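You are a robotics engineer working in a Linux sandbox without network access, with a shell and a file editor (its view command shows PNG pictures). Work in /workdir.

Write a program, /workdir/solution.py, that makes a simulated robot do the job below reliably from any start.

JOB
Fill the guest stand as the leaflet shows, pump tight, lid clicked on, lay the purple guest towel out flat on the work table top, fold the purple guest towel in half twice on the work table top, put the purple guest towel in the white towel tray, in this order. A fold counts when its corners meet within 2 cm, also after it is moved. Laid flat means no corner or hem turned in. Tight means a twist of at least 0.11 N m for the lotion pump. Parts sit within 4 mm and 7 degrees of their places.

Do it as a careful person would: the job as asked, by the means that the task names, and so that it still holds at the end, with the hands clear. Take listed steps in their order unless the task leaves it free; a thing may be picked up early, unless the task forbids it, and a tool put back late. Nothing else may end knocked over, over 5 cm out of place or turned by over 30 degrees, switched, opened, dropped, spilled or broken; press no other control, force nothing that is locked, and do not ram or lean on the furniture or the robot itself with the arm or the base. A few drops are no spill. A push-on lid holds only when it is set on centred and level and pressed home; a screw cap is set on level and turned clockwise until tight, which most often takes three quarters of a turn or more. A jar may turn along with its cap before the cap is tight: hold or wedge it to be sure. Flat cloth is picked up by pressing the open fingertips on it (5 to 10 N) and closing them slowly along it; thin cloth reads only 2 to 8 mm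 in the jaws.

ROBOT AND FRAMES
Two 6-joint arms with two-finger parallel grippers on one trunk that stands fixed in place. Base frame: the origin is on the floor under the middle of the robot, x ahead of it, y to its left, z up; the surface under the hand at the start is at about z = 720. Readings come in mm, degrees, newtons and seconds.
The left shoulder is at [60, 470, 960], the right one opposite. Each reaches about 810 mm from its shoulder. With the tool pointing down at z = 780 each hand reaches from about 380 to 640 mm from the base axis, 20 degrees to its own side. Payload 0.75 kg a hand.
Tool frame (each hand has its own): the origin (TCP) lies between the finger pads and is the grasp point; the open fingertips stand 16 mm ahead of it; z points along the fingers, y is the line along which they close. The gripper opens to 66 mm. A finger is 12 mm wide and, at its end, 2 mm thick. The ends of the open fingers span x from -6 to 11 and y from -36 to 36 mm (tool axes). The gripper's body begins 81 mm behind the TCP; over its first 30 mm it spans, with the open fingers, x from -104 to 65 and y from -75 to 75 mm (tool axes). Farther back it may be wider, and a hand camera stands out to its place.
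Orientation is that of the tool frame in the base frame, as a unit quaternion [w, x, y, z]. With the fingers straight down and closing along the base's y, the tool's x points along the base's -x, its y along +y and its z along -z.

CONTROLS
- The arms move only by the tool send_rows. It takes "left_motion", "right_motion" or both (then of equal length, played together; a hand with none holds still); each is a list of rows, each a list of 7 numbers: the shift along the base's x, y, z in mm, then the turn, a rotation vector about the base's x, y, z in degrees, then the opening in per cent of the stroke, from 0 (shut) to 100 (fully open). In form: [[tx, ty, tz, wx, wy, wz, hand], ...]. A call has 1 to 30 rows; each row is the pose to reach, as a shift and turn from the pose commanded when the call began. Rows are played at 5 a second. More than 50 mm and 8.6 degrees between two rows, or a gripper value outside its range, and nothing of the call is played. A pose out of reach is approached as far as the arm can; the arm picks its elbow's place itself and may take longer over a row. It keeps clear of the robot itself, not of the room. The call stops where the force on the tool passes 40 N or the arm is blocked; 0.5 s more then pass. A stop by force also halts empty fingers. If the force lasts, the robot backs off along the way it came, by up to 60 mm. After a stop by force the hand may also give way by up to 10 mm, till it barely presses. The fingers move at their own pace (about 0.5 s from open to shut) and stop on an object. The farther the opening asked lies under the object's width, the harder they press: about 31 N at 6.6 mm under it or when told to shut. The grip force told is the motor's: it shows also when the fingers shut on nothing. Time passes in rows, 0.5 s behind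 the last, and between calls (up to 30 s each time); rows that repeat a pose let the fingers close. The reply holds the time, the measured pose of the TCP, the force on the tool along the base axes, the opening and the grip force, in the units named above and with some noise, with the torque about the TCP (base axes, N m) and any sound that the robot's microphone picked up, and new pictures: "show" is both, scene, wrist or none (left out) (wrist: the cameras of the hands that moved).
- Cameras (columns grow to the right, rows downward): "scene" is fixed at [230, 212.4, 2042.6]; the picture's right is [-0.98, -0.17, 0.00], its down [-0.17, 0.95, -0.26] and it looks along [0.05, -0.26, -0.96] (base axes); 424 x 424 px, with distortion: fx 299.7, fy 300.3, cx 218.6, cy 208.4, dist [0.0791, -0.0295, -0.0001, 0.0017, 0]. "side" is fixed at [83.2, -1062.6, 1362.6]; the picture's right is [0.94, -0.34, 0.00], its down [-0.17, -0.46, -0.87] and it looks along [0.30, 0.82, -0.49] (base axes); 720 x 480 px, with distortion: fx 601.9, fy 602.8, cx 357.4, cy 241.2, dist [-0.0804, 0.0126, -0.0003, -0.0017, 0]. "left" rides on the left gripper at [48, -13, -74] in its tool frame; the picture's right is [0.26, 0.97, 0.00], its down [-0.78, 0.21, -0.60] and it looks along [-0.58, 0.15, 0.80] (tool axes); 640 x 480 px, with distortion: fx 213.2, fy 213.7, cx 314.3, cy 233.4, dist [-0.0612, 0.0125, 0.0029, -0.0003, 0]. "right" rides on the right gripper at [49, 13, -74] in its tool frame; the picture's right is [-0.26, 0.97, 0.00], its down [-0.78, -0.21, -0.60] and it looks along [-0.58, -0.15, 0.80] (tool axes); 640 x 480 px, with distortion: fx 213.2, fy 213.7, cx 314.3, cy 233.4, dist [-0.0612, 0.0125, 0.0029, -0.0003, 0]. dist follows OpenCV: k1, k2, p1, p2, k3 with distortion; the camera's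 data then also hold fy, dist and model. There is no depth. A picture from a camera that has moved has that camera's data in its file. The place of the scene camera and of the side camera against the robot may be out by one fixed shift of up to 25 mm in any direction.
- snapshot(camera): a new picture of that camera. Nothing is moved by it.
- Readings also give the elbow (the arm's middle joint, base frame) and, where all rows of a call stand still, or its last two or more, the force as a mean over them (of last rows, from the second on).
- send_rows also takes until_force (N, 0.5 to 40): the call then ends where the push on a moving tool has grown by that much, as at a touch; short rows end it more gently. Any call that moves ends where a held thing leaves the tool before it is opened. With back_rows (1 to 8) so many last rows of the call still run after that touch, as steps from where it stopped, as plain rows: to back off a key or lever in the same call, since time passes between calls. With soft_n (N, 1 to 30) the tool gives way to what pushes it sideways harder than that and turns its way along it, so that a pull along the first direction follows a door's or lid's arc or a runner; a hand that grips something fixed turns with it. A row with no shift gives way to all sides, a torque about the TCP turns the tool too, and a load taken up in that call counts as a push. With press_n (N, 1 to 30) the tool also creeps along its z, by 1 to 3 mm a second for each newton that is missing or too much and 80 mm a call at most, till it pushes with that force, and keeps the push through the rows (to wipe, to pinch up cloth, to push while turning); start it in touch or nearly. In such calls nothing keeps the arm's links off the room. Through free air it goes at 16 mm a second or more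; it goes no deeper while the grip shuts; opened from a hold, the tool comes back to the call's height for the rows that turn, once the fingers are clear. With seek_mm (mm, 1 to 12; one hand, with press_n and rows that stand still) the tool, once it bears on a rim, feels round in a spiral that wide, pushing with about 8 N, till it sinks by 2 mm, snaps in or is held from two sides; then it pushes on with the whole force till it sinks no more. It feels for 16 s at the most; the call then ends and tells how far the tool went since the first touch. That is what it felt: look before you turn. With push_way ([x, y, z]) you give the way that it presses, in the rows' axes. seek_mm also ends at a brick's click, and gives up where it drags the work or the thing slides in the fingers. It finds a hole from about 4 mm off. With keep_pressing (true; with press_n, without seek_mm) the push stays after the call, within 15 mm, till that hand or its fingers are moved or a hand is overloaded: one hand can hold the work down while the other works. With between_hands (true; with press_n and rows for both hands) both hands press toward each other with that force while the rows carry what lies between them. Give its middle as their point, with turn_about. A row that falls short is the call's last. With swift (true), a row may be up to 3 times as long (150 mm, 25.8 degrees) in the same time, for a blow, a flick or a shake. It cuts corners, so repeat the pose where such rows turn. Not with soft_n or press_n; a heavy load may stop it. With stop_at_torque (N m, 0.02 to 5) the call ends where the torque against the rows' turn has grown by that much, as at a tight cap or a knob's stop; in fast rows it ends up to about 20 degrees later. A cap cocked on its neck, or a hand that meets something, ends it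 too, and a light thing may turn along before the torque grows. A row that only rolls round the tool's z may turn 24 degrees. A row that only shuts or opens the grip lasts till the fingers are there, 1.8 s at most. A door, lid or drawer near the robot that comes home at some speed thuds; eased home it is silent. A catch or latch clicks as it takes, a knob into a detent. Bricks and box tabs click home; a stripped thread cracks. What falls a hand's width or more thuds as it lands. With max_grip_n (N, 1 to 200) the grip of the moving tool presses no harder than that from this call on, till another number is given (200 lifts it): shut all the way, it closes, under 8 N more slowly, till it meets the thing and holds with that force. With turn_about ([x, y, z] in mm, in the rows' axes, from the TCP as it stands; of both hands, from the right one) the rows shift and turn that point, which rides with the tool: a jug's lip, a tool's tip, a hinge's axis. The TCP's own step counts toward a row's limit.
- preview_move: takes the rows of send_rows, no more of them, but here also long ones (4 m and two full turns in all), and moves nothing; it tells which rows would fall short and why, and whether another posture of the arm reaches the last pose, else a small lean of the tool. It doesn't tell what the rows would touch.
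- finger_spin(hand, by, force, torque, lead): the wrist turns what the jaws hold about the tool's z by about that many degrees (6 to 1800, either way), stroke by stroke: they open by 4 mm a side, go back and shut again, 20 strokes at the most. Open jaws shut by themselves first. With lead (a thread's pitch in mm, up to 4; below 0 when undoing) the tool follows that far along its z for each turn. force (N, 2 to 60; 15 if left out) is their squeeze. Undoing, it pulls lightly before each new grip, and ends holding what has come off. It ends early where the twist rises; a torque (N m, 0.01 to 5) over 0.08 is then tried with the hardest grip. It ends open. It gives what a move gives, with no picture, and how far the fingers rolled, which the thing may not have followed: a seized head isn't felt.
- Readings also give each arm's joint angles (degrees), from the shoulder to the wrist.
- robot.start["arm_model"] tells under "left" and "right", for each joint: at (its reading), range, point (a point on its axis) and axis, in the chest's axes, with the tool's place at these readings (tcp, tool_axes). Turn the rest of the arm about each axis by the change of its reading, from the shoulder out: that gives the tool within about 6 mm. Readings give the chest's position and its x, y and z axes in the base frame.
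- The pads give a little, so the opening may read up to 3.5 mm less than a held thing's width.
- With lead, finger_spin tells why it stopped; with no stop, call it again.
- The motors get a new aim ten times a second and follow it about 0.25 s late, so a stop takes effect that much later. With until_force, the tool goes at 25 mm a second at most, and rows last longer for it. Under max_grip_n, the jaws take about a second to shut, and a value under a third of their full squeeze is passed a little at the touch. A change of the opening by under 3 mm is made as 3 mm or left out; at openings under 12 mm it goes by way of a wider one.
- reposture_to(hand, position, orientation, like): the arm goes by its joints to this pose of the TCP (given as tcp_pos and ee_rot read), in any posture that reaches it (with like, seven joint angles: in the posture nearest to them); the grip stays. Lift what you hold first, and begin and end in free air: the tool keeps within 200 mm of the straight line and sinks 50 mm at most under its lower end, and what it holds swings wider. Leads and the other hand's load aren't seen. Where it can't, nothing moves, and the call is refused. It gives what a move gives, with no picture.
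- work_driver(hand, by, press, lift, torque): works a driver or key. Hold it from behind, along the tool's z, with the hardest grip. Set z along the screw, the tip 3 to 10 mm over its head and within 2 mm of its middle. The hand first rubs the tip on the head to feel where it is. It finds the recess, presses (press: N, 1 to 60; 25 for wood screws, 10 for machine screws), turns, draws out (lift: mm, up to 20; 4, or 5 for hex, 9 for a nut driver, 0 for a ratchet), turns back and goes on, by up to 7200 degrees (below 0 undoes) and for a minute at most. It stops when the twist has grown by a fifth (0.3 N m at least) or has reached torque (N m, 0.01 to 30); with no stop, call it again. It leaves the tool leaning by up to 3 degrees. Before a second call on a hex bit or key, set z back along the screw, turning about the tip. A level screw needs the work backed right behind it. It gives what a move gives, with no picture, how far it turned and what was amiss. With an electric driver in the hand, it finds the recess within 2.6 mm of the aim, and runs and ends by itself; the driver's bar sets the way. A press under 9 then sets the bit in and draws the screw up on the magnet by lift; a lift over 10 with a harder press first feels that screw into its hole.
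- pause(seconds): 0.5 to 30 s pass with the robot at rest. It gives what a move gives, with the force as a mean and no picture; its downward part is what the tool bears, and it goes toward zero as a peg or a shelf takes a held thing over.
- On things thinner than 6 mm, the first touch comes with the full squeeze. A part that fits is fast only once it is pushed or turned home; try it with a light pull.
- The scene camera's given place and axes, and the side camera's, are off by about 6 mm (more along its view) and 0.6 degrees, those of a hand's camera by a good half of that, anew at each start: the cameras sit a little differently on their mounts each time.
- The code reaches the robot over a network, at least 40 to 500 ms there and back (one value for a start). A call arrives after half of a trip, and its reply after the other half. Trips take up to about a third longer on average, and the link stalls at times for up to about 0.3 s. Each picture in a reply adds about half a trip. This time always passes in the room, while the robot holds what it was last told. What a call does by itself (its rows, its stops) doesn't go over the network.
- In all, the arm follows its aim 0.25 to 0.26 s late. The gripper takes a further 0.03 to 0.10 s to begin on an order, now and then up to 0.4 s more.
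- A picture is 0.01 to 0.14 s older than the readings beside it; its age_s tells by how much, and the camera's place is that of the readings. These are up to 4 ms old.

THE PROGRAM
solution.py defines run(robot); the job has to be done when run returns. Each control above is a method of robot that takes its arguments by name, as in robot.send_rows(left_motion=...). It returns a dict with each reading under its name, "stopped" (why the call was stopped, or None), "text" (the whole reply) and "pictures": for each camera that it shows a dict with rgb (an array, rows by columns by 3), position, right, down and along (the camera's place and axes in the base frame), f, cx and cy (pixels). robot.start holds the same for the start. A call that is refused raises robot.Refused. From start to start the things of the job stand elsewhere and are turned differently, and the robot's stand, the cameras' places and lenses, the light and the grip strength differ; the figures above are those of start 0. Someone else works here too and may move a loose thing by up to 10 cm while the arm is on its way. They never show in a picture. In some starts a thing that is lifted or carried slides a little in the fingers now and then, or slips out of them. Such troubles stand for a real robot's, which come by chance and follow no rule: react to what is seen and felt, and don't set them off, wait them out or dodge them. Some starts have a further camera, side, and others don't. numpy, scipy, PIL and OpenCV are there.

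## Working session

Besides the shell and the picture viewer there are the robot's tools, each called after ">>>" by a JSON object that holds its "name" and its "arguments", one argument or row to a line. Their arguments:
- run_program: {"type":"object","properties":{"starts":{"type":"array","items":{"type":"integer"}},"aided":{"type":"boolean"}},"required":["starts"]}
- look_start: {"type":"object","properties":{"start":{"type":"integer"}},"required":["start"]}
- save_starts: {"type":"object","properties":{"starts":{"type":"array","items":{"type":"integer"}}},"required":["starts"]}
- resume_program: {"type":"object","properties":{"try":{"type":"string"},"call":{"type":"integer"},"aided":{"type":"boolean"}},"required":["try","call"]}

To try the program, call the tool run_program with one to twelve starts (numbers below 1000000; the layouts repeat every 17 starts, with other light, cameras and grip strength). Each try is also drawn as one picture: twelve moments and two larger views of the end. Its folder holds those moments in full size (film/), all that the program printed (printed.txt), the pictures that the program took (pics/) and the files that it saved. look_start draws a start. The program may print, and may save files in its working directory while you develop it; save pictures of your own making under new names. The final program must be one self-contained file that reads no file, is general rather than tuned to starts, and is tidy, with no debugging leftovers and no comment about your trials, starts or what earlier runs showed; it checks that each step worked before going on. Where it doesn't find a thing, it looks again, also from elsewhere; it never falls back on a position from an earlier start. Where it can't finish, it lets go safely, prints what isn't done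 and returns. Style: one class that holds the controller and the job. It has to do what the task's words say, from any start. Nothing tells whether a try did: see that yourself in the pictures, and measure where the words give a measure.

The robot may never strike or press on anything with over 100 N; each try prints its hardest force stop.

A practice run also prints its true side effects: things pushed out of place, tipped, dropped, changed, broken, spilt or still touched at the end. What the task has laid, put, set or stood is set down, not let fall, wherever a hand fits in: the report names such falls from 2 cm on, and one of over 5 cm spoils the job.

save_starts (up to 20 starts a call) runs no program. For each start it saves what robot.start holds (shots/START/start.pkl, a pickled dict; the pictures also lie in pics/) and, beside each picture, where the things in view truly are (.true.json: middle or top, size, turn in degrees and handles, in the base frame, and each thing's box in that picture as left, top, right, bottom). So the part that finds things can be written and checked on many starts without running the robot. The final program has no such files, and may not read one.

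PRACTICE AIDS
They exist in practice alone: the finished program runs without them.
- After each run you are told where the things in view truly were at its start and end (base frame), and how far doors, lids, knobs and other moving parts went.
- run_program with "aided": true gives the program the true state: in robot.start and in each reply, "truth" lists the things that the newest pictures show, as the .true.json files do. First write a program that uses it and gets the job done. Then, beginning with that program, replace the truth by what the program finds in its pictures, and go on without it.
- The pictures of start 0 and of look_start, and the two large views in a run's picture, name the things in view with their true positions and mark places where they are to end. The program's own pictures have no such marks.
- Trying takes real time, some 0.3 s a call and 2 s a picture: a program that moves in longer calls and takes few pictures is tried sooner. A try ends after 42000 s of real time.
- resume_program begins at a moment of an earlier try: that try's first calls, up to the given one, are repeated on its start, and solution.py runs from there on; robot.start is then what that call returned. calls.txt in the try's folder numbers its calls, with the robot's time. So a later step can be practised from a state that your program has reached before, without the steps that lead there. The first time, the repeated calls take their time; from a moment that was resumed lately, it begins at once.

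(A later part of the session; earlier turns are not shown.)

```bash
cd /workdir/dev && cat job_stand.py
```

```text
    # ------------------------------------------------------------ where the things are

    def where(self, name):
        """The middle of a thing's foot."""
        board, point = self.stands[name]
        return apply(self.board(board), point)

    def note(self, name, point):
        board = 'stand' if self.over('stand', point) else 'blue tray'
        self.stands[name] = board, apply(inverse(self.board(board)), point)

    def over(self, board, points, margin=0.0):
        return (np.abs(apply(inverse(self.board(board)), points)[..., :2]) < np.add(BOARDS[board][:2], margin)).all(-1)

    def ground(self, points):
        """The height of what a thing would stand on at these points."""
        return TABLE + np.where(self.over('stand', points), STAND_TOP, np.where(self.over('blue tray', points), TRAY_FLOOR, 0))

    def cylinders(self, skip=()):
        """All that stands about, as upright cylinders (x, y, radius, foot, top)."""
        out = []
        for name in self.stands:
            if name not in skip and name != self.load:
                x, y, z = self.where(name)
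                solids = FIXTURES.get(name) or THINGS[name].solids
                out += [(x, y, radius, z + foot, z + top) for radius, foot, top in solids]
        return out

    def load_mask(self, view):
        """Where the thing in the hand hides the room."""
        mask = np.zeros_like(view.hidden)
        if self.load in THINGS and view.hand == 'right':
            for radius, foot, top in THINGS[self.load].solids:
                points = apply(self.in_hand, surface_of([(0, 0, radius + 1.5, foot, top)]))
                pixels = project(view.pic, self.mount['right'], points)
                cv2.fillConvexPoly(mask, cv2.convexHull(np.round(pixels).astype(np.int32)), 1)
        return mask

    def check(self, name, view, foot=None):
        """Fit a standing thing near foot, or near where it was; gives its foot and how well it fits."""
        foot = self.where(name) if foot is None else foot
        others = self.cylinders([name])
        pose, _, share = fit_round(THINGS[name], view, frame(foot), [4, 4, 0.6, 0.2, 0.2, 0.1], others, hidden=view.covered)
        return pose[:3, 3], share * (tint_share(THINGS[name], view, pose, others) > 0.25)

    def search(self, name, view, middle, span):
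        """Search a view for a standing thing within span of middle; tells whether it was found."""
        steps = np.arange(-span, span, 3.0)
        feet = np.stack(np.meshgrid(middle[0] + steps, middle[1] + steps, TABLE), -1).reshape(-1, 3)
        feet[:, 2] = self.ground(feet) + PUMP_FOOT * (name == 'pump')
        for x, y, radius, _, _ in self.cylinders([name, 'holder']):
            feet = feet[np.hypot(feet[:, 0] - x, feet[:, 1] - y) > radius + THINGS[name].solids[0][0] - 6]
        if name == 'pump':
            feet = feet[self.over('blue tray', feet, -10)]
        guesses = round_guesses(THINGS[name], view, feet, 5) if len(feet) else []
        fits = [(score, *self.check(name, view, foot)) for score, foot in guesses]
        _, foot, share = max(fits, key=lambda fit: fit[2] + 0.5 * fit[0], default=(0, None, 0))
        if share > 0.45:
            self.note(name, foot)
        return share > 0.45

    def look_down(self, hand, point, height=270.0, heading=0.0):
        """Take a view from over point, or from as near to there as the arm reaches."""
        out = turn([0, 0, self.bearing(hand, point)])
        for lean, outward, back in ((-10, 0, 0), (0, 0, 30), (0, 10, 70), (0, 25, 130), (0, 35, 200)):
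            axes = turn(-outward * out[:, 1]) @ tool_axes(heading, lean)
            goal = tool_at(np.r_[point[:2], TABLE + height] - back * out[:, 0], axes, self.mount[hand][:3, 3])
            goal[0, 3] = max(goal[0, 3], PEDESTAL[0] + 70)
            if self.room_in_joints(hand, goal) > 4:
                break
        self.travel(hand, goal, STROKE, show=True)
        return self.look(hand)

    def views_of(self, hand, point, first=270):
        """Views of a place, from one side after another."""
        for x, y, height, heading in ((0, 0, first, 0), (-20, -40, 290, 30), (-20, 50, 290, -30), (50, 0, 340, 0), (0, 0, 230, 60)):
            yield self.look_down(hand, np.add(point[:2], [x, y]), height, heading)

    def locate_board(self, hand, name, point):
        self.known.discard(name)
        if not any(self.find_board(view, name) for view in self.views_of(hand, point)):
            raise Trouble(f'the {name} was not found')

    def locate(self, name, point, span=130, height=270):
        """Find a standing thing anew; gives the view that showed it."""
        self.stands.pop(name, None)
        for view in self.views_of('right', point, height):
            if self.search(name, view, point, span):
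                return view
        raise Trouble(f'the {name} was not found')

    def survey(self):
        """Find the tray, the stand and all that is to go onto it."""
        view = self.look('right')
        self.stand_by('left')
        for name, ahead in (('blue tray', 0), ('stand', 150)):
            if not self.find_board(view, name):
                self.locate_board('right', name, self.pose('right')[:2, 3] + [ahead, 0])
        self.note('socket', apply(self.board('stand'), SOCKET * [1, 1, 0]))
        for board, names in (('stand', ['lid']), ('blue tray', ['mug', 'flask', 'soap', 'dish', 'pot', 'pump'])):
            view = self.look_down('right', self.board(board)[:3, 3])
            for name in [name for name in names if not self.search(name, view, self.board(board)[:3, 3], 130)]:
                self.locate(name, self.board(board)[:3, 3], 220)
        self.note('holder', self.where('pump') - [0, 0, PUMP_FOOT])

    # ------------------------------------------------------------ keeping clear

    def joints_at(self, hand, goal):
        """Like joints_for, but in the arm's usual posture whatever its present one."""
        bearing, side = self.bearing(hand, apply(goal, WRIST)), -SIDE[hand]
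        return self.joints_for(hand, goal, np.array([side * bearing, 25, 80, 0, 70, side * wrap(bearing - heading_of(goal))]))

    def room_in_joints(self, hand, goal):
        """How far, in degrees, the joints stay from their limits with the tool at goal; negative if out of reach."""
        return self.joints_at(hand, goal)[1]

    def obstacles(self, skip=()):
        points = [[(PEDESTAL[0] - back, y, z) for y in range(-650, 650, 20)
                   for back, z in ((0, PEDESTAL[1]), (0, PEDESTAL[1] - 25), (25, PEDESTAL[1]), (50, PEDESTAL[1]))]]
        if self.cylinders(skip):
            points.append(surface_of(self.cylinders(skip)))
        return np.concatenate(points + [self.top_of(board) for board in ('stand', 'white tray') if board in self.known])

    def top_of(self, board, step=20.0):
        """Points all over a board, at the height of its top or rim."""
        a, b, z = BOARDS[board]
        x, y = np.meshgrid(*[np.linspace(-half, half, int(2 + 2 * half / step)) for half in (a, b)])
        return apply(self.board(board), np.c_[x.ravel(), y.ravel(), np.full(x.size, z)])

    def room(self, hand, pose, opening, points, with_load=False):
        """The least distance of the hand, and of its load if asked, from the points."""
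        points = points[np.linalg.norm(points - pose[:3, 3], axis=1) < 240]
        if not len(points):
            return 100.0
        room = room_between(hand_boxes(hand, opening), pose, points)
        if with_load and hand == 'right' and self.load:
            local = apply(inverse(pose @ self.in_hand), points)
            radius, length = BULK[self.load]
            beyond = np.c_[np.hypot(local[:, 0], local[:, 1]) - radius, -local[:, 2], local[:, 2] - length]
            room = min(room, np.linalg.norm(beyond.clip(0), axis=1).min())
        return room

    def other_arm(self, hand):
        return arm_points(OTHER[hand], self.arm[OTHER[hand]], self.pose(OTHER[hand]))

    def travel(self, hand, goal, opening=None, **options):
        """Go up, across and down to goal, no higher than is needed to clear everything."""
        start, points = self.pose(hand), np.r_[self.obstacles(), self.other_arm(hand)]
        size, lowest, ways = max(self.gap(hand), opening or 0), min(start[2, 3], goal[2, 3]), []
        for height in np.arange(lowest, max(lowest + 1, 1060), 8.0):
            way = self.way_round(hand, *[lifted(pose, max(0, height - pose[2, 3])) for pose in (start, goal)])
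            ways.append((min(min(self.room(hand, pose, size, points, True), pose[2, 3] - lowest + 12) for pose in way), way))
            if ways[-1][0] > 9:
                break
        stopped = self.move(hand, max(ways, key=lambda way: round(way[0]))[1] + [goal], opening, **options)
        if stopped:
            away = -70 * turn([0, 0, self.bearing(hand, self.tips(hand))])[:, 0] if stopped == self.CROWDED else [0, 0, 30]
            self.move(hand, frame(away) @ self.pose(hand), until_force=20)
            raise Trouble(f'the {hand} arm was stopped: {stopped}')

    def way_round(self, hand, start, goal):
        """Poses from start, about where the hand is, to goal, along which the joints turn evenly and so stay in range."""
        first, last = (within_range(self.arm[hand], q) for q, _ in (self.joints_for(hand, start), self.joints_at(hand, goal)))
        return [self.pose(hand, q) for q in np.linspace(first, last, int(2 + np.abs((last - first) / [2, 2, 3, 6, 4, 9]).max()))]

    def roomiest(self, poses, opening, skip, rise=60.0):
        """Of (cost, pose) pairs for the right hand, the reachable pose with most room, at and above it."""
        points = self.obstacles(skip)
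        rooms = [min(self.room('right', lifted(pose, up), opening, points) for up in (0, 15, 30)) for _, pose in poses]
        order = np.argsort([cost - min(room, 14) for room, (cost, _) in zip(rooms, poses)])
        for least, margin in ((min(4, max(rooms) - 2), 9), (0, 3)):
            for k in order:
                if rooms[k] > max(0, least) and all(self.room_in_joints('right', lifted(poses[k][1], up)) > margin for up in (-5, rise)):
                    return poses[k][1]
        raise Trouble('there is no room for the hand')

    # ------------------------------------------------------------ picking up and setting down

    def lean_for(self, point):
        """How far the tool has to lean outward to reach point with ease, and to keep off the standing brush."""
        tall = self.obstacles()
        tall = tall[(tall[:, 2] > TABLE + 120) & (tall[:, 0] > PEDESTAL[0])]
        for lean in (0, 8, 16, 24):
            poses = [tool_at(point, tool_axes(heading, lean), PAD) for heading in range(10, 51, 10)]
            if self.room_in_joints('right', poses[0]) > 7 and max(self.room('right', pose, 40, tall) for pose in poses) > 13:
                return lean
        return 30

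    def pick(self, name, goal, headings=HEADINGS):
        """Take a standing thing between the fingers and lift it a little, held so that it can be set down at goal."""
        thing = THINGS[name]
        (width, height), top = thing.grip, max(solid[2] for solid in thing.solids)
        opening = min(STROKE, max(width + 16, 36))
        for _ in range(5):
            foot = self.where(name)
            lean = max(self.lean_for(point + [0, 0, height]) for point in (foot, goal))
            grasp = self.roomiest([(abs(heading - headings[0]) / 30, tool_at(foot + [0, 0, height], tool_axes(heading, lean), PAD))
                                   for heading in headings], opening, [name] + ['holder'] * (name == 'pump'))
            self.travel('right', lifted(grasp, top - height + 30), opening, show=True)
            for rise in (top - height + 8, 0):
                seen, share = self.check(name, self.look('right'))
                if share < 0.4 or np.linalg.norm(seen - foot) > 8:
                    break
                self.note(name, seen)
                grasp = tool_at(np.r_[seen[:2], foot[2] + height], grasp[:3, :3], PAD)
                if rise:
                    self.move('right', lifted(grasp, rise), speed=60, show=True)
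            else:
                self.settle('right', lifted(grasp, top - height + 8), 1.5)
                self.move('right', grasp, speed=40, until_force=12)
                if self.pose('right')[2, 3] < grasp[2, 3] + 4.5 and self.close_on(name, grasp):
                    return
                self.grip({'right': opening})
            self.move('right', lifted(self.pose('right'), top - height + 10))
            self.locate(name, foot)
        raise Trouble(f'the {name} could not be picked up')

    def close_on(self, name, grasp):
        width = THINGS[name].grip[0]
        self.settle('right', grasp, 1.5, 2)
        self.grip({'right': max(0.0, width - 20)}, 6)
        if abs(self.gap('right') + 1.5 - width) > 4:
            return False
        self.in_hand = inverse(self.pose('right')) @ frame(self.where(name))
        self.in_hand[1, 3] *= 0.3
        self.load, self.taken_at, self.as_taken = name, self.pose('right'), self.in_hand
        return True

    def holds(self):
        return self.gap('right') > self.opening['right'] + 5

    def see_load(self, view):
        """Measure how the load lies in the fingers, also if it has slid or tipped; tells whether it was seen there."""
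        thing, tool = THINGS[self.load], self.pose('right')
        if not self.holds():
            return False
        pose, pads = tool @ self.in_hand, apply(tool, PAD)
        lever = np.eye(6)
        lever[:3, 3:] = np.radians(np.cross(np.eye(3), pose[:3, 3] - pads)).T
        mix = lever @ np.kron(np.eye(2), tool[:3, :3]) * [1.5, 0.8, 1.5, 1.0, 2.0, 0.2]
        fits = [fit_round(thing, view, pose, mix @ mix.T * (0.05 if self.load == 'brush' else 1))]
        for slides, tips in (((4, -4, 8, -8, 12, -12, 17, -17), (0,)), ((0, 6, -6, 12), (-7, 7, -14, 14, -22, 22))):
            if max(fit[2] for fit in fits) < 0.62:
                fits += [fit_round(thing, view, nudged(pose, lever @ np.r_[0, 0, -slide, tip * tool[:3, 1]]), mix @ mix.T)
                         for slide in slides for tip in tips]
        pose, _, share = max(fits, key=lambda fit: fit[2] + 0.06 * (fit is fits[0]))
        say('    load', len(fits), round(share, 2), (inverse(tool) @ pose)[:3, 3], turn_of(pose[:3, :3])[:2])
        if share > 0.4 and self.load == 'pump':
            x, y, z = pose[:3, 3]
            tip, _, seen = fit_round(TUBE, view, pose, [1.5, 1.5, 0.1, 0.1, 0.1, 0.1], [(x, y, 13.3, z + 33, z + 47.5)], (5, 3, 2))
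            say('    tip', round(seen, 2), tip[:3, 3] - pose[:3, 3])
            if seen > 0.6:
                swing = np.degrees(np.cross(tip[:3, 3] - pose[:3, 3], pose[:3, 2]) / 45)
                pose = frame(tip[:3, 3], turn(swing) @ pose[:3, :3])
        if share > 0.4:
            self.in_hand = inverse(tool) @ pose
        return share > 0.4

    def holding(self, foot, heading):
        """The tool pose in which the load stands upright with its foot at foot."""
< truncated lines 262-450 >
...self, hand='right'):
        return heading_of(self.pose(hand))

    def bearing(self, hand, point):
        """The direction of a point from the hand's shoulder."""
        out = point[:2] - self.arm[hand]['points'][0][:2]
        return np.degrees(np.arctan2(out[1], out[0]))

    def pressing(self, hand, point, force):
        """Where to aim so that the arm presses straight down on point with about that force; it is softer at long reach."""
        stiffness = 0.8 * (490 / np.clip(self.reach(hand, point), 390, 620)) ** 2.2
        return point - force / stiffness * (turn([0, 0, self.bearing(hand, point)]) @ [0.47, 0, 1])

    def set_pump(self):
        """Take the pump from its holder, hang it into the flask and start its thread."""
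        view = self.locate('pump', self.where('pump'), 110, 210)
        self.note('holder', self.where('pump') - [0, 0, PUMP_FOOT])
        nozzle = wrap(BEARINGS[nozzle_votes(view, self.where('pump')).argmax()], 180)
        self.pick('pump', self.place_of('pump'), [nozzle + side for side in (30, 15, 0, -20)])
        self.move('right', lifted(self.pose('right'), 56), speed=40)

        def neck(rise=0.0):
            return self.where('flask') + [0, 0, PUMP_LOOSE + rise]

        heading = self.carry(neck(), 50, ['flask'], [self.bearing('right', neck()) + 155])
        self.insert(lambda: neck(12), 64 - PUMP_LOOSE, heading, 0.7, 'flask', 0)
        for _ in range(3):
            self.align(lambda: neck(9), heading, 0.9, 'flask')
            if self.lower(neck(-2), heading) < 4.8:
                break
        self.bear_down(heading, 6)
        self.twist(heading, 310)
        self.in_hand = inverse(self.pose('right')) @ frame(neck(-2.0))
        self.let_go()

    def see_pump(self):
        """Measure the pump on the flask; gives the votes for where its nozzle points."""
        view = self.look('right')
        foot, share = self.check('flask', view)
        if share > 0.3 and np.linalg.norm(foot - self.place_of('flask')) < 2.5:
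            self.note('flask', np.r_[foot[:2], self.place_of('flask')[2]])
        say('  flask seen', round(share, 2))
        guess = np.r_[self.where('flask')[:2], self.where('pump')[2]]
        pose, _, share = fit_round(THINGS['pump'], view, frame(guess), [0.5, 0.5, 2, 0.3, 0.3, 0.1])
        say('  pump seen', round(share, 2), pose[:3, 3] - self.place_of('flask'), rel(self.robot, 'pump'), rel(self.robot, 'flask'))
        height = np.clip(pose[2, 3] - self.where('flask')[2], PLACES['pump'][1], PUMP_LOOSE)
        self.note('pump', self.where('flask') + [0, 0, height] if share > 0.5 else guess)
        return nozzle_votes(view, self.where('pump'))

    def take_head(self, highest):
        """Grip the pump's head, clear of the nozzle, with the fingertips on its collar; gives the hand's heading and the nozzle's."""
        def grasp(rise):
            return tool_at(self.where('pump') + [0, 0, COLLAR + rise], tool_axes(heading), PAD)

        votes = self.see_pump()
        for _ in range(6):
            nozzle = BEARINGS[votes.argmax()]
            heading = highest - max(0.0, (highest - nozzle + 24) % 180 - 48)
            clear = lifted(self.pose('right'), max(0.0, grasp(45)[2, 3] - self.pose('right')[2, 3]))
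            self.move('right', self.way_round('right', clear, grasp(45)) + [grasp(29)], 44, speed=80, show=True)
            votes = votes + self.see_pump()
            if abs(wrap(BEARINGS[votes.argmax()] - heading, 180)) > 33:
                continue
            self.move('right', grasp(1.5), 36, speed=40)
            if self.pose('right')[2, 3] < grasp(7)[2, 3]:
                self.settle('right', grasp(1.5), 1.2, 2)
                self.grip({'right': 0}, 5)
                say('  head', self.gap('right'), apply(self.pose('right'), PAD) - self.place_of('flask'), BEARINGS[votes.argmax()])
                if abs(self.gap('right') - 15.5) < 3:
                    self.load, self.in_hand = 'pump', inverse(self.pose('right')) @ frame(self.where('pump'))
                    self.in_hand[1, 3] = 0
                    return heading, BEARINGS[votes.argmax()]
                self.note('pump', self.where('pump') + [0, 0, 2.5 * np.sign(self.gap('right') - 15.5)])
                self.grip({'right': 36})
            self.move('right', lifted(self.pose('right'), 28), speed=60, show=True)
            votes = self.see_pump()
        raise Trouble('the pump could not be gripped')

    def bear_down(self, heading, force):
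        """Press the load down with about that force, without pushing it aside."""
        foot = np.r_[self.where(PLACES[self.load][0])[:2], self.load_foot()[2]]
        pads, aim = apply(self.holding(foot, heading), PAD), self.pressing('right', foot, force)
        self.move('right', self.pose('right'))
        for _ in range(3):
            if self.move('right', self.holding(aim, heading), speed=25, pressed=True):
                break
            miss = (apply(self.pose('right'), PAD) - pads) * [1, 1, 0]
            say('    press', miss, self.reply['right_force'], self.load_foot()[2] - foot[2], extra(self.reply))
            if np.linalg.norm(miss) < 1.5 and -3 < self.push('right') - force < 6:
                break
            aim = self.pressing('right', aim - miss, np.clip(force - self.push('right'), -3, 8))

    def twist(self, heading, by):
        """Turn the pump clockwise as it is pressed; gives the new heading and how surely the pump resists, from 0 to 1."""
        aim = (self.goal['right'] @ self.in_hand)[:3, 3]
        stopped = self.move('right', [self.holding(aim - [0, 0, a / 120], heading - a) for a in np.linspace(0, by, int(2 + by / 10))],
                            pressed=True, stop_at_torque=TWIST)
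        heading += wrap(self.heading() - heading + by / 2) - by / 2
        felt = -self.reading('right')[:3, 2] @ self.reply['right_wrist_torque']
        say('  turn', round(heading), self.load_foot() - self.place_of('flask'), self.reply['right_force'], round(felt, 2), bool(stopped))
        return heading, 1.0 if 'torque' in (stopped or '') else np.interp(felt, [0.13, 0.15, 0.25], [0, 0.34, 1])

    def screw_pump(self):
        """Screw the pump down until it sits low and resists; pressing holds the flask still.

        Once it resists the turns are kept short, since a head that slips in the fingers rolls out of them."""
        middle = self.bearing('right', self.where('flask'))
        for stroke_count, force in enumerate((11, 19, 20, 22, 24, 25)):
            heading, resisted = self.take_head(middle + 158)[0], 0.0
            self.bear_down(heading, force)
            while heading > middle - (158 if resisted else 135) and resisted < 1:
                if not self.holds() or np.linalg.norm((self.load_foot() - self.where('flask'))[:2]) > 7:
                    break
                heading, resists = self.twist(heading, 15 if resisted else min(50, heading - middle + 145))
                resisted = (resisted + resists) * (resists > 0)
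                if resisted < 1 and self.holds() and self.push('right') < force - 5:
                    self.bear_down(heading, force)
            self.let_go()
            self.see_pump()
            if resisted >= 1 and (stroke_count > 2 or self.where('pump')[2] < self.place_of('pump')[2] + 2.5):
                return self.confirm('flask')
        raise Trouble('the pump would not get tight')

    def face_nozzle(self):
        """Turn the flask in its well, clockwise by the pump, until the nozzle points to the front as in the leaflet."""
        def turn_from(nozzle):
            return (nozzle - heading_of(self.board('stand')) - 180 + 25) % 360 - 25

        middle = self.bearing('right', self.where('flask'))
        for within in (5, 6, 8, 12, 20):
            by = turn_from(BEARINGS[self.see_pump().argmax()])
            say('  nozzle off', by)
            if abs(by) < within:
                return
            heading, nozzle = self.take_head(middle + min(158, by / 2 + 90))
            foot, by = self.load_foot(), min(turn_from(nozzle) + 2, heading - middle + 160)
            self.move('right', [self.holding(foot, heading - a) for a in np.linspace(0, by, int(2 + abs(by) / 10))], touch=True)
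            self.let_go()
        print('The nozzle may not point to the front.')

    # ------------------------------------------------------------ the toothbrush

    def find_brush(self):
        """The pose of the lying brush, and its covariance."""
        for view in self.views_of('right', self.board('blue tray')[:3, 3], 220):
            fits = [fit_round(THINGS['brush'], view, guess, [4, 4, 5, 1.5, 1.5, 4], self.cylinders())
                    for guess in brush_guesses(view, TABLE + 18)]
            pose, cov, share = max(fits, key=lambda fit: fit[2])
            say('  brush', share, pose[:3, 3], pose[:3, 2] * 57.3)
            if share > 0.75:
                return pose, cov
        raise Trouble('the toothbrush was not found')

    def brush_grasp(self, lying, skip=()):
        """A slanting grip on the handle, rolled about it as far as the hand needs for room."""
        left = unit(np.cross([0, 0, 1], lying[:3, 2]))
        axes = np.c_[lying[:3, 2], left, np.cross(lying[:3, 2], left)]
        point = apply(lying, [0, 0, THINGS['brush'].grip[1]])
        depth = 7.0 if point[2] > self.ground(point) + 10 else 10.0
        return self.roomiest([(abs(roll) / 5, tool_at(point, axes @ turn([roll, 0, 0]) @ tool_axes(0, -20), [3, 0, depth]))
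                              for roll in range(-35, 36, 5)], 22, skip)

    def pick_brush(self):
        self.stands.pop('brush', None)
        for _ in range(5):
            lying, cov = self.find_brush()
            grasp = self.brush_grasp(lying, ['pot'])
            if self.room('right', grasp, 22, surface_of(self.cylinders(set(self.stands) - {'pot'}))) < 4:
                self.park('pot', grasp)
                continue
            in_hand = inverse(grasp) @ lying
            self.travel('right', lifted(grasp @ frame([0, 0, -22]), 30), 30, show=True)
            for back in (22, 0):
                seen, cov, share = fit_round(THINGS['brush'], self.look('right'), lying, cov + np.diag([1, 1, 0.6, 0.3, 0.3, 0.5]) ** 2, self.cylinders())
                say('  brush', share, seen[:3, 3], seen[:3, 2] * 57.3)
                if share < 0.45:
                    break
                swing = np.degrees(np.cross(lying[:3, 2], seen[:3, 2]))
                lying = frame(seen[:3, 3], turn(swing) @ lying[:3, :3])
                grasp = lying @ inverse(in_hand)
                if back:
                    self.move('right', grasp @ frame([0, 0, -back]), 22, speed=60, show=True)
            else:
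                self.settle('right', grasp @ frame([0, 0, -22]), 1.5)
                self.move('right', grasp, speed=30)
                self.settle('right', grasp, 1.2, 2)
                self.grip({'right': 0}, 5)
                say('  closed', self.gap('right'), (inverse(self.pose('right')) @ lying)[:3, 3], in_hand[:3, 3])
                if abs(self.gap('right') - 10.5) < 3:
                    in_hand[[0, 2], 3] = (inverse(self.pose('right')) @ lying)[[0, 2], 3]
                    self.load, self.in_hand, self.taken_at = 'brush', in_hand, self.pose('right')
                    return self.move('right', lifted(self.pose('right'), 30), speed=50, show=True)
                self.grip({'right': 22})
            self.move('right', [self.pose('right') @ frame([0, 0, -22]), lifted(self.pose('right') @ frame([0, 0, -22]), 30)])
        raise Trouble('the toothbrush could not be picked up')

    def stand_brush(self):
        """Turn the brush upright and lower it into its socket."""
        self.pick_brush()
        self.see_load(self.look('right'))

        def seat():
            return self.where('socket') + [0, 0, SOCKET[2] - SOCKET_DEPTH]

        self.travel('right', tool_at(seat() + [-15, -25, 130], tool_axes(60, 10)), speed=100, show=True)
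        self.see_load(self.look('right'))
        self.travel('right', self.holding(seat() + [-25, -45, SOCKET_DEPTH + 25], 60), speed=100, show=True)
        self.see_load(self.look('right'))
        heading = self.carry(seat(), SOCKET_DEPTH + 12, ['socket'], (45, 60, 75))
        self.insert(seat, SOCKET_DEPTH, heading, force=0, probe=2.5)
        self.empty.discard('socket')
        self.move('right', self.pose('right'))
        self.load = None
        self.note('brush', seat())
        self.grip({'right': 26}, 4)
        back = self.pose('right') @ frame([0, 0, -45])
        self.move('right', [back, lifted(back, 120), tool_at(seat() + [-20, -35, 200], tool_axes(heading), PAD)], speed=100)

    def over_brush(self, heading, rise, shift=(0.0, 0.0), ahead=0.0):
        """The pose with the fingertips by rise over the top of the standing brush."""
        return tool_at(self.where('brush') + np.r_[shift, BULK['brush'][1] + rise], tool_axes(heading), TIP + [ahead, 0, 0])

    def see_bristles(self):
        """How far the top of the standing brush is off the socket's axis, and which way the bristles point."""
        for heading in (0, 50, -50):
            self.travel('right', self.over_brush(heading, 30), 30, show=True)
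            lean, bearing, fit = fit_brush_head(self.look('right'), self.where('brush') - [0, 0, 1.5])
            say('  bristles', lean, bearing, fit, rel(self.robot, 'brush'))
            if fit > 0.6:
                return lean + 1.5 * turn([0, 0, heading])[:2, 0], bearing
        raise Trouble('the toothbrush does not stand in its socket')

    def face_bristles(self):
        """Take the standing brush by its flat head, set it upright and turn the bristles as in the leaflet."""
        for turns in range(4):
            lean, bearing = self.see_bristles()
            wanted = heading_of(self.board('stand')) - 90
            if turns and abs(wrap(bearing - wanted)) < 20 and (np.linalg.norm(lean) < 4.5 or turns == 3):
                return
            start, end, ahead = (wrap(bearing + 180), wanted + 180, 1.8) if abs(bearing) > 40 else (bearing, wanted, -2.5)
            self.move('right', self.way_round('right', self.pose('right'), self.over_brush(start, 28, lean, ahead)), speed=60)
            self.settle('right', self.over_brush(start, 10, lean, ahead), 1.2)
            if not self.move('right', self.over_brush(start, -11, lean, ahead), speed=40, until_force=12):
                self.grip({'right': 0}, 6)
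                say('  gap', self.gap('right'))
                shares = np.linspace(0, 1, int(2 + abs(end - start) / 10))
                path = [self.over_brush(start + s * (end - start), -10.5, (1 - s) * lean + s * np.array([0, 1.5]), ahead) for s in shares]
                self.move('right', path, speed=40)
                self.settle('right', path[-1], 1.0)
                self.grip({'right': 26}, 5)
            self.move('right', lifted(self.pose('right'), 30), speed=60)
        raise Trouble('the toothbrush could not be turned')
```

```bash
cd /workdir/dev && head -c 29000 job_towel.py
```

```text
    # ------------------------------------------------------------ seeing and taking cloth

    def stand_by(self, hand):
        goal = tool_at([330, 360 * SIDE[hand], TABLE + 260], tool_axes())
        if np.linalg.norm(offset(goal, self.pose(hand))) > 20:
            self.travel(hand, goal, STROKE)

    def free_band(self, depth=SHORT):
        """Where the towel's near edge belongs, and the right and left ends of the free table behind it."""
        near = max(PEDESTAL[0] + 74, self.top_of('blue tray')[:, 0].min() - 10)
        tops = [np.r_[self.top_of('blue tray', 8), self.top_of('stand', 8)], self.top_of('white tray', 8)]
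        right, left = (top[(top[:, 0] > near - 15) & (top[:, 0] < near + depth + 35), 1] for top in tops)
        return near, right.max(initial=-400), left.min(initial=400)

    def towel_place(self):
        """The middle of the towel's near edge when it lies flat between the trays, with room for a finger on its left."""
        near, right, left = self.free_band()
        spare = left - right - LONG
        return np.array([near, right + LONG / 2 + np.clip(spare - 48, min(18, spare / 2), 45)])

    def see_towel(self, hand, point, level=TABLE + 3):
        """The towel's outline and corners, from as many views as it takes to see all of it."""
        self.stand_by(OTHER[hand])
        views, spot = [], np.array(point[:2])
        for heading in (0, 0, 25, -25, 50):
            views.append(self.look_down(hand, np.clip(spot, [270, -400], [600, 400]), 350, heading * -SIDE[hand]))
            outline, unsure = towel_outline(views, level)
            if len(outline) > 100 and not unsure.any():
                break
            if len(outline) > 100:
                spot = outline[np.argmax(sum(np.roll(unsure, k) * (40 - abs(k)) for k in range(-39, 40)))] - [10, 0]
            else:
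                spot = point[:2] + turn([0, 0, 100 * len(views)])[:2, 0] * 130
        if len(outline) < 100:
            raise Trouble('the towel was not found')
        show_corners(outline, corners_of(outline, unsure)); peek(self, self.robot, 'seen')
        return outline, corners_of(outline, unsure)

    def see_corner(self, hand, point, within):
        """The corner that the hand's camera shows nearest to point, or None."""
        corners = [c for c in corners_of(*towel_outline([self.look(hand)])) if np.linalg.norm(c.point - point) < within]
        return min(corners, key=lambda c: np.linalg.norm(c.point - point), default=None)

    def see_edge(self, point, outward, level):
        """From above it, the towel's edge near point that faces outward: its middle and which way it faces."""
        self.stand_by('right')
        for height, ahead in ((150, 0), (190, 40), (190, -40)):
            spot = np.r_[point + ahead * outward, TABLE + height]
            self.travel('left', self.aloft('left', spot, angle_of(outward) - 90), STROKE, show=True)
            seen = towel_outline([self.look('left')], level)
            edge = edge_of(*seen, point, outward, 40)
            if edge:
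                return middle_of(*seen, *edge), edge[1]
        raise Trouble("the towel's edge was not found")

    def cloth_grasp(self, hand, point, heading, leeway, opening=40, other=(), room=5):
        """The pose with both fingertips down on point that closes about across heading, clear of the other arm's points; or None."""
        def rolls_freely(roll, lean):
            poses = [tool_at(np.r_[point[:2], TABLE + 35], tool_axes(bearing + np.sign(roll) * by, lean * by / abs(roll)))
                     for by in range(45, int(abs(roll)) - 15, 15)]
            return all(self.room(hand, pose, opening, other) > 0 for pose in poses)

        bearing, options, other = self.bearing(hand, point), [], np.reshape(other, (-1, 3))
        points, in_tray = np.r_[self.obstacles(), self.top_of('blue tray', 8.0)], self.over('white tray', np.r_[point[:2], TABLE], -32)
        if in_tray:
            points = np.r_[points, self.top_of('white tray', 6.0)]
            points = points[~self.over('white tray', points, -8)]
        points = np.r_[points + (points[:, :1] <= PEDESTAL[0]) * np.array([12, 0, 12]), other]
        if point[0] < self.free_band()[0] - 35:
            return None
        for way in heading + np.arange(-180, 180, 15):
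            off, outward = abs(wrap(way - heading, 180)), abs(wrap(way - bearing))
            cost = off / leeway + outward / 90 + 1.5 * (abs(wrap(way - heading)) > 90)
            options += [(cost + abs(lean) / 15, way, lean) for lean in range(-24, 41, 4) if off <= 3 * leeway and outward < 150]
        for _, way, lean in sorted(options):
            pose = tool_at(np.r_[point[:2], TABLE + 3 + 4 * in_tray], tool_axes(way, lean))
            if self.reach(hand, apply(pose, WRIST)) < 610 and self.room(hand, lifted(pose, 5), opening, points) > room \
                    and cdist(forearm(self.arm[hand], pose), other).min(initial=np.inf) > 45 and rolls_freely(wrap(way - bearing), lean) \
                    and all(self.room_in_joints(hand, lifted(pose, up)) > 3 for up in (-10, 70)):
                return pose
        return None

    def corner_grasp(self, hand, corner, toward, other=()):
        """A grasp for a corner: on the hem that leads toward a point if it lies clean, else round its tip, else farther along."""
        along, across = sorted(corner.edges, key=lambda edge: edge @ (corner.point - toward))
        across = unit(across - across @ along * along)
        options = [(inset * along + 12 * across, along, 10 + inset / 8) for inset in (INSET, 35, 60, 85)]
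        options.insert(1, (17 * corner.inward, corner.inward, 25))
        for shift, way, leeway in options[int(abs(corner.angle - 90) > 20 or corner.flaw > 7):]:
            grasp = self.cloth_grasp(hand, corner.point + shift, angle_of(way), leeway, other=other)
            if grasp is not None:
                return grasp
        return None

    def aloft(self, hand, point, heading):
        """The pose with the fingertips at point that leans away from the shoulder as little as its reach allows."""
        out, options = turn([0, 0, self.bearing(hand, point)]), []
        for lean in range(0, 70, 4):
            pose = tool_at(point, turn(-lean * out[:, 1]) @ tool_axes(heading))
            options.append((self.room_in_joints(hand, pose), pose))
            if options[-1][0] > 6:
                break
        return max(options, key=lambda option: option[0])[1]

    def reach(self, hand, point):
        return np.linalg.norm(point[..., :2] - self.arm[hand]['points'][0][:2], axis=-1)

    def tips(self, hand):
        return apply(self.pose(hand), TIP)

    def span(self):
        return np.linalg.norm(self.tips('left') - self.tips('right'))

    def pinch(self, hand, grasp, opening, force, rise=12.0):
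        """Press the open fingertips on the cloth, close them along it and lift; gives the thickness held."""
        self.move(hand, self.way_round(hand, self.pose(hand), lifted(grasp, rise + 35)) + [lifted(grasp, rise + 2)], opening, speed=80)
        if self.reply['stopped']:
            raise Trouble(f'the {hand} arm was stopped: {self.reply["stopped"]}')
        self.settle(hand, lifted(grasp, rise), 3.0, 2)
        aim = self.pressing(hand, grasp[:3, 3] + [0, 0, 2], force)
        self.move(hand, frame(aim, grasp[:3, :3]), speed=20, touch=True, show=True)
        say('  pressed', hand, round(heading_of(grasp)), round(np.degrees(np.arccos(-grasp[2, 2]))), self.tips(hand) - apply(grasp, TIP), self.reply[hand + '_force'])
        self.grip({hand: 0}, int(opening / 4.4))
        self.adrift.add(hand)
        self.move(hand, lifted(self.pose(hand), 20), speed=40, show=True)
        say('  closed', self.gap(hand))
        return self.gap(hand)

    def take_corner(self, hand, corner, toward):
        """Pinch up a corner, by sight; gives how far from it the grasp lies."""
        for force in (10, 13, 16):
            other = self.other_arm(hand)
            grasp = self.corner_grasp(hand, corner, toward, other)
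            if grasp is None:
                break
            self.travel(hand, lifted(grasp, 75), STROKE, show=True)
            corner = self.see_corner(hand, corner.point, 45)
            grasp = corner and self.corner_grasp(hand, corner, toward, other)
            if grasp is None:
                break
            if self.pinch(hand, grasp, 40, force) > THIN:
                return np.linalg.norm(apply(grasp, TIP)[:2] - corner.point)
        raise Trouble('a corner of the towel could not be taken')

    def lead(self, stops, headings, opening=None, within=np.inf, **options):
        """Move fingertips through stops (x, y, height over the table); unless they are to open, they must keep the cloth."""
        for first in (0, -1):
            paths = {hand: [self.aloft(hand, np.add(stop, [0, 0, TABLE]), headings[hand]) for stop in stops[hand][first:]] for hand in stops}
            stopped = self.glide(paths, opening and dict.fromkeys(stops, opening), **{'speed': 80, **options})
            if not opening and min(map(self.gap, stops)) < THIN:
                raise Trouble('the towel slipped')
            say('    led', len(self.robot.log), *[offset(self.pose(hand), paths[hand][-1])[:3] for hand in stops])
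            if not stopped and (first or max(np.linalg.norm(offset(paths[hand][-1], self.pose(hand))[:3]) for hand in stops) < within):
                return
        raise Trouble(f'an arm was stopped: {stopped}')

    def release(self, points, headings, way, opening, sweep=((33, 8),)):
        """Open the fingers at points while they go on this way, so that they drag nothing back.

        The sweep (ahead, up) then strokes the hem out."""
        def stops(*steps):
            return {hand: [point + np.r_[ahead * way, rise] for ahead, rise in steps] for hand, point in points.items()}

        self.lead(stops((opening / 2 - 4, 0)), headings, opening, speed=20)
        self.lead(stops(*sweep, (sweep[-1][0], 80)), headings, opening, speed=50, show=True)

    def put_down(self):
        """Lower whatever cloth the hands hold onto the table and let go of it; a hand alone draws it a little to its side."""
        shut, near = [hand for hand in HANDS if self.opening[hand] == 0], self.towel_place()
        full, goals = [hand for hand in shut if self.gap(hand) > THIN], {}
        for hand in (hand for hand in HANDS if hand not in full and (full or hand in shut)):
            self.grip({hand: max(45, self.opening[hand])})
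            self.stand_by(hand)
        for hand in full:
            spot, farthest = self.tips(hand)[:2] - near + [0, 50 * SIDE[hand] * (len(full) == 1)], 120 + 130 * (self.tips(hand)[2] < TABLE + 70)
            goals[hand] = self.aloft(hand, np.r_[near + np.clip(spot, [50, -140], [farthest, 140]), TABLE + 25], self.heading(hand))
        if full:
            self.glide(goals, speed=60)
            self.grip(dict.fromkeys(full, 45))
            self.glide({hand: lifted(self.pose(hand), 80) for hand in full})

    # ------------------------------------------------------------ laying the towel out

    @staticmethod
    def making_way(pose, left, right):
        """Where the left hand, which has taken its corner at pose, waits while the right one takes the other."""
        shift = np.clip(260 - np.linalg.norm(left.point - right.point), 0, 60)
        return frame(pose[:3, 3] + [0, shift, min(shift, 20)], pose[:3, :3])

    def hands_for(self, ends):
        """Which hand best takes which of two corners, and how far from them both the grasps lie; None if there is no way."""
        options = [(np.inf, None)]
        for left, right in (pair for pair in (ends, ends[::-1]) if pair[0].point[1] > pair[1].point[1] - 40):
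            first = self.corner_grasp('left', left, right.point)
            if first is not None:
                taken = [arm_points('left', self.arm['left'], lifted(self.making_way(first, left, right), up)) for up in (-85, -30, 20)]
                second = self.corner_grasp('right', right, left.point, np.concatenate(taken) - [0, 8, 0])
                if second is not None:
                    miss = np.linalg.norm(apply(first, TIP)[:2] - left.point) + np.linalg.norm(apply(second, TIP)[:2] - right.point)
                    options.append((miss + (right.point[1] - left.point[1]) / 100, {'left': left, 'right': right}))
        return min(options, key=lambda option: option[0])

    def take_pair(self, pair):
        """Pinch up a corner with each hand; gives how far from them both the grasps lie."""
        left, right = pair['left'], pair['right']
        self.travel('right', self.aloft('right', np.r_[np.clip(right.point - [0, 70], [300, -400], [520, -280]), TABLE + 230], 50))
        miss = self.take_corner('left', left, right.point)
        waiting = self.making_way(self.pose('left'), left, right)
        if waiting[1, 3] > self.pose('left')[1, 3] + 3:
            self.move('left', [lifted(self.pose('left'), 15), waiting], speed=60)
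        return miss + self.take_corner('right', right, left.point)

    def spread(self):
        """With the towel in both hands: lift it, pull it taut and draw it down onto the table, toward the robot.

        Each hand faces along the hem about as it did when it took it, so that no corner is twisted. Held by a short
        hem it is laid aslant, so that both hands can get at a long one. Gives the length of cloth between the hands."""
        def both(*stops):
            return {hand: [turn([0, 0, slant]) @ [ahead, SIDE[hand] * width / 2, height] + np.r_[near, 0] for ahead, width, height in stops]
                    for hand in HANDS}

        near, slant, span, headings, lifts = self.towel_place(), 0, np.clip(self.span() - 15, 225, 345), {}, {}
        for hand in HANDS:
            away = abs(wrap(self.heading(hand) - angle_of(self.tips(OTHER[hand]) - self.tips(hand)))) > 100
            headings[hand], bearing = SIDE[hand] * (50 if away else -50), self.bearing(hand, self.tips(hand))
            halfway = (bearing + wrap(self.heading(hand) - bearing) + headings[hand]) / 2
            lifts[hand] = [lifted(self.pose(hand), 60), self.aloft(hand, self.tips(hand) + [0, SIDE[hand] * max(0, 130 - self.span() / 2), 130], halfway)]
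        self.glide(lifts)
        self.lead(both((160, span, 340), (160, span + 10, 340)), headings, speed=100)
        for span in np.arange(span + 25, 385, 15):
            before = self.span()
            self.lead(both((160, span, 340)), headings, speed=40, touch=True)
            say('  span', round(span), round(self.span() - before, 1), self.gap('left'), self.gap('right'))
            if self.span() - before < 9.8:
                break
        peek(self, self.robot, 'taut %s %.0f' % (list(headings.values()), self.span()))
        span = self.span() - 8
        hang, last = min(LONG - 25, SHORT * LONG / (span + 55)), min(span, LONG - 2 * INSET)
        if span > SHORT:
            headings = {hand: FACING[hand] if headings[hand] * FACING[hand] > 0 else headings[hand] for hand in HANDS}
        else:
            near, slant, headings = near + [40, -65], 20, {hand: headings[hand] + 20 for hand in HANDS}
        self.lead(both((370 - slant, span, hang + 10)), headings)
        self.call('pause', seconds=1)
        self.lead(both((260 - slant, span, hang - 35), (75, span, 50), (28, last, 12)), headings, within=8, show=True)
        self.release({hand: stops[0] for hand, stops in both((28, last, 12)).items()}, headings, -0.3 * turn([0, 0, slant])[:2, 0], 30)
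        return span

    def draw_out(self, hand):
        """Let the towel hang from one hand, and draw it down across the table so that its corners show."""
        near, side = self.towel_place(), SIDE[hand]
        self.move(hand, lifted(self.pose(hand), 100))
        spots = (np.clip(self.tips(hand)[:2] - near, [70, -250], [240, 280]), [190, -130 * side], [90, 150 * side])
        stops = [np.r_[near + spot, height] for spot, height in zip(spots, (330, 430, 12))]
        self.lead({hand: stops[:1]}, {hand: self.heading(hand)}, speed=100)
        self.lead({hand: stops[1:2]}, FACING, speed=100)
        self.call('pause', seconds=1.5)
        self.lead({hand: stops[2:]}, FACING)
        self.release({hand: stops[2]}, FACING, np.zeros(2), 36)

    def take_anyhow(self, outline, corners):
        """Pinch up the first of the corners that can be had, or else any part of the hem; gives the hand."""
        for corner, hand in product(corners, HANDS[::-1]):
            if self.corner_grasp(hand, corner, corner.point) is not None:
                self.stand_by(OTHER[hand])
                self.take_corner(hand, corner, corner.point)
                return hand
        for inside, k in product((12, 45), self.chance.choice(len(outline), 25)):
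            along = unit(outline[k] - outline[k - 8])
            point = outline[k - 4] + inside * np.array([-along[1], along[0]])
            hand = self.hand_for(point)
            grasp = self.cloth_grasp(hand, point, angle_of(along), 10)
            if grasp is not None:
                self.stand_by(OTHER[hand])
                self.travel(hand, lifted(grasp, 75), 40)
                if self.pinch(hand, grasp, 40, 12, 20) > THIN:
                    return hand
                break
        raise Trouble('the towel could not be pinched up')

    def hand_for(self, point):
        return 'left' if point[1] > self.towel_place()[1] + 60 else 'right'

    def bed(self, point, margin):
        """The height of what the towel lies on at point: the table, the tray's floor or, outside margin, its rim."""
        spot = np.r_[point, TABLE]
        return TABLE + (3 if self.over('white tray', spot, margin) else 34 * self.over('white tray', spot, -margin))

    def flatten(self):
        """Lay the towel out flat between the trays; gives its far corners.

        It takes a long hem to do so. Once that is found it is kept while that helps; after a short hem or a
        diagonal, one of the two corners is changed. The longer this takes, the more is left to chance."""
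        def count(ends, points):
            return sum(np.linalg.norm(end.point - point) < 65 for end, point in product(ends, points))

        def cost(ends):
            beyond, kept = np.linalg.norm(ends[0].point - ends[1].point) - LONG, min(2, count(ends, held))
            return sum(map(doubt_in, ends)) + max(beyond / 2, -beyond / 5) + keeping[kept] + 25 * count(ends, missed) + \
                (20 * again if kept == 2 else 28 * (not on_outline(outline, *ends))) + self.chance.uniform(0, np.clip(6 * (attempt - 4), 0, 36))

        held, length, turned, again, missed = self.hem, LONG, True, 0, []
        for attempt in range(24):
            try:
                outline, corners = self.see_towel('right', self.towel_place() + [70, 0])
                far = self.far_corners(outline, corners)
                if far:
                    return far
                share = area_of(outline) / (LONG * SHORT)
                if length < LONG - 40 or (attempt and share < 0.62):
                    keeping = (30, 0, 70)
                else:
                    keeping = (25, 30, 0) if turned and share < 0.93 else (0, 30, 15)
                pair = len(missed) < 4 and self.best_pair([(cost(ends), ends) for ends in combinations(corners, 2)])
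                if pair:
                    missed += [corner.point for corner in pair.values()]
                    length, kept = self.take_pair(pair) + self.spread(), count(pair.values(), held)
                    held, turned, again = [self.tips(hand)[:2] for hand in HANDS], not kept, (again + 1) * (kept > 1)
                    say('  length', length)
                else:
                    corners = sorted((c for c in corners if count([c], missed) < 3), key=lambda c: doubt_in(c) + 25 * count([c], missed))
                    missed += [corner.point for corner in corners]
                    self.draw_out(self.take_anyhow(outline, corners))
                    held = []
                missed = []
            except Trouble as trouble:
                print(trouble)
                self.put_down()
        raise Trouble('the towel would not lie flat')

    def best_pair(self, options):
        """Of (cost, two corners), the cheapest that can be taken, counting in how well; by hand, or None."""
        least, best = np.inf, None
        for cost, ends in sorted(options, key=lambda option: option[0]):
            if cost + 8 < least and np.linalg.norm(ends[0].point - ends[1].point) > 170:
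                miss, pair = self.hands_for(ends)
                if cost + miss / 4 < least:
                    least, best = cost + miss / 4, pair
        return best

    def far_corners(self, outline, corners):
        """The far corners, by hand, if the towel lies flat and crosswise with nothing turned in and can be taken there.

        The camera's scale may be out, so a little less is asked each time that laying it anew has shown much the same."""
        sides = rectangle_of(corners)
        if not sides or np.abs(sides[1] - [LONG, SHORT, LONG, SHORT]).max() > 20 + min(4, self.near_misses):
            return None
        far, doubts, self.near_misses = sides[0], 1 / (1 + 0.6 * self.near_misses), self.near_misses + 1
        say('  sides', sides[1])
        if area_of(outline) < (0.93 + 0.03 * doubts) * LONG * SHORT or max(c.flaw for c in corners) > 10.5 - 2.5 * doubts:
            return None
        for hand in HANDS:
            grasp = self.corner_grasp(hand, far[hand], far[OTHER[hand]].point)
            if grasp is None or np.linalg.norm(apply(grasp, TIP)[:2] - far[hand].point) > 25 or abs(wrap(heading_of(grasp) - FACING[hand])) > 30:
                return None
        return far

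    # ------------------------------------------------------------ folding the towel and putting it away

    def fold_lengthwise(self, far):
        """Bring the far corners onto the near ones, which makes a strip.

        The towel is first pulled taut, which shows how deep each hand has bitten into it. It folds like paper,
        so the hands keep square to its lower half; how high they go sets where it folds."""
        def both(*stops):
            points = [np.c_[middle + np.outer([span / 2, -span / 2], left) + np.outer(ahead, out), height * np.ones(2)] for ahead, height in stops]
            return dict(zip(HANDS, np.swapaxes(points, 0, 1))), {hand: askew[hand] + angle_of(out) for hand in HANDS}

        def see_near_edge():
            ends = np.array([self.see_near_corner(hand, middle + (SIDE[hand] * LONG / 2 + STAGGER) * left, out, SIDE[hand] * left) for hand in HANDS])
            along = unit(ends[0] - ends[1])
            peek(self, self.robot, 'top %s' % np.round(ends).tolist())
            return ends, ends.mean(0) - STAGGER * along, np.array([along[1], -along[0]]), along

        self.take_pair(far)
        tips, span = [self.tips(hand)[:2] for hand in HANDS], self.span()
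        left = unit(tips[0] - tips[1])
        out = np.array([left[1], -left[0]])
        askew = {hand: self.heading(hand) - angle_of(out) for hand in HANDS}
        middle = np.mean(tips, 0) - (SHORT - 28) * out
        middle += max(10.0, self.free_band()[0] + 12 + abs(left[0]) * LONG / 2 - middle[0]) * out
        self.lead(*both((SHORT - 28, 22)))
        tips = [self.tips(hand)[:2] for hand in HANDS]
        self.lead(*both((SHORT - 75, 58), (SHORT - 118, 80)), speed=60, show=True)
        corners, middle, out, left = see_near_edge()
        deep = np.clip(SHORT - 15 - (tips - corners) @ out, -8, 25)
        top = 98 - deep.clip(0)
        say('NOTE deep', deep)
        self.lead(*both((145, top), (125, top - 2), (78, 0.72 * top)), speed=60, show=True)
        corners, middle, out, left = see_near_edge()
        points, headings = both((26 + 0.3 * deep, 18))
        self.lead(points, headings, within=4, speed=60, show=True)
        peek(self, self.robot, 'down')
        self.hem = list(corners)
        self.release({hand: points[hand][0] for hand in HANDS}, headings, -out, 32)

    def see_strip(self):
        """The middle of the towel's left end and which way that faces, if it lies folded once; else None."""
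        outline = self.see_towel('right', self.towel_place() + [70, 0], TABLE + 9)[0]
        end, outward, size = box_of(outline, [0, 1])
        say('  strip', size, round(area_of(outline) / size.prod(), 2))
        if abs(size[0] - LONG - 5) > 22 or abs(size[1] - 2 * HALF_STRIP) > 14 or area_of(outline) < 0.85 * size.prod():
            return None
        return end, outward

    def see_near_corner(self, hand, point, out, aside):
        """Where the towel's near edge and its side meet, if the hand's camera shows them, else point; the corner itself may be curled."""
        seen = towel_outline([self.look(hand)])
        near = edge_of(*seen, point - 45 * aside, -out, 30)
        side = near and edge_of(*seen, near[0] + 45 * aside + 55 * out, aside, 30)
        if not side:
            say('NOTE near corner unseen', hand)
            return point
        return near[0] + (side[0] - near[0]) @ aside * (aside - near[1] @ aside / (near[1] @ out) * out)

    def end_grasp(self, end, outward, bite):
        """A grasp with one finger beyond the strip's end, as near to its middle as there is room, and its opening."""
        for beyond, aside, room in ((10, 0, 5), (6, 0, 1), (6, 15, 1), (6, -15, 1), (5, 0, -4), (5, 30, -4), (5, -30, -4)):
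            point = end + (beyond - bite) / 2 * outward + aside * np.array([-outward[1], outward[0]])
            grasp = self.cloth_grasp('left', point, angle_of(outward) - 90, 1, bite + beyond, room=room)
            if grasp is not None:
                return grasp, bite + beyond
        raise Trouble("there is no room for a finger at the towel's end")

    def take_end(self, end, outward):
        """Pinch up both layers at the strip's end; gives the way along the strip and how the grasp lies off its middle."""
        for bite, force in ((BITE, 9), (BITE, 12), (BITE + 5, 14)):
            end, outward = self.see_edge(end, outward, TABLE + 6)
            grasp, opening = self.end_grasp(end, outward, bite)
            if self.pinch('left', grasp, opening, force, 20) > 5:
                aside = apply(grasp, TIP)[:2] - end
                return -outward, aside - aside @ outward * outward
            self.move('left', lifted(grasp, 10), speed=40)
            self.grip({'left': 40}, 6)
            self.move('left', lifted(grasp, 60))
        raise Trouble('the folded towel could not be taken by its end')

    def fold_across(self, end, outward):
        """Bring the strip's left end onto its right end; tells whether that came out true.

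        The strip is first drawn within easy reach."""
        def along(*stops):
            return {'left': [np.r_[end + aside - back * way, height] for back, height in stops]}, {'left': angle_of(way) + 90}

        way, aside = self.take_end(end, outward)
        say('NOTE aside', aside.round(), self.gap('left'))
        end = self.tips('left')[:2] - aside + (LONG - BITE) * way
        drag = max(0.0, min(-110, self.free_band(SHORT / 2)[2] - FOLDED - 31) - end[1])
        end = end - drag * way
        self.lead(*along((LONG - BITE - drag + 10, 60), (LONG - BITE - 5, 65), (245, 114), (175, 122)), show=True)
        end, way = self.see_end(end, way)
        say('NOTE h', round(self.tips('left')[2] - TABLE))
        self.lead(*along((115, 88), (SPRING + 25, 46)), speed=60, show=True)
        for slide in (16, 7):
            say('NOTE slid', round((self.see_end(end, way)[0] - end) @ way))
            end = end + np.clip((self.see_end(end, way)[0] - end) @ way, -5, slide) * way
            points, heading = along((SPRING, 26))
            self.lead(points, heading, within=4, speed=40, show=True)
        say('NOTE short', round((self.see_end(end, way)[0] - self.tips('left')[:2]) @ way - SPRING)); peek(self, self.robot, 'down')
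        self.release({'left': points['left'][-1]}, heading, way, 42, ((19, 20), (45, 28)))
        self.call('pause', seconds=2)
        end, way = self.see_end(end, way, TABLE + 12)
        fold, outward = self.see_edge(end - FOLDED * way, -way, TABLE + 14)
        say('  folded', (end - fold) @ way); peek(self, self.robot, 'FOLDED')
        self.fold = fold, outward
        return abs((end - fold) @ way - FOLDED - 3) < 14 and self.corners_meet()

    def see_end(self, end, way, level=TABLE + 6):
        """The middle of the strip's right end and which way it faces, brought up to date if the left hand sees it from where it is."""
        seen = towel_outline([self.look('left')], level)
        edge = edge_of(*seen, end, way, 45)
        if not edge: say('NOTE end unseen')
        return (middle_of(*seen, *edge), edge[1]) if edge else (end, way)

    def see_folded(self, fold, outward):
        """Find the twice folded towel, whose fold is about there; gives its outline and its size."""
        outline = self.see_towel
```

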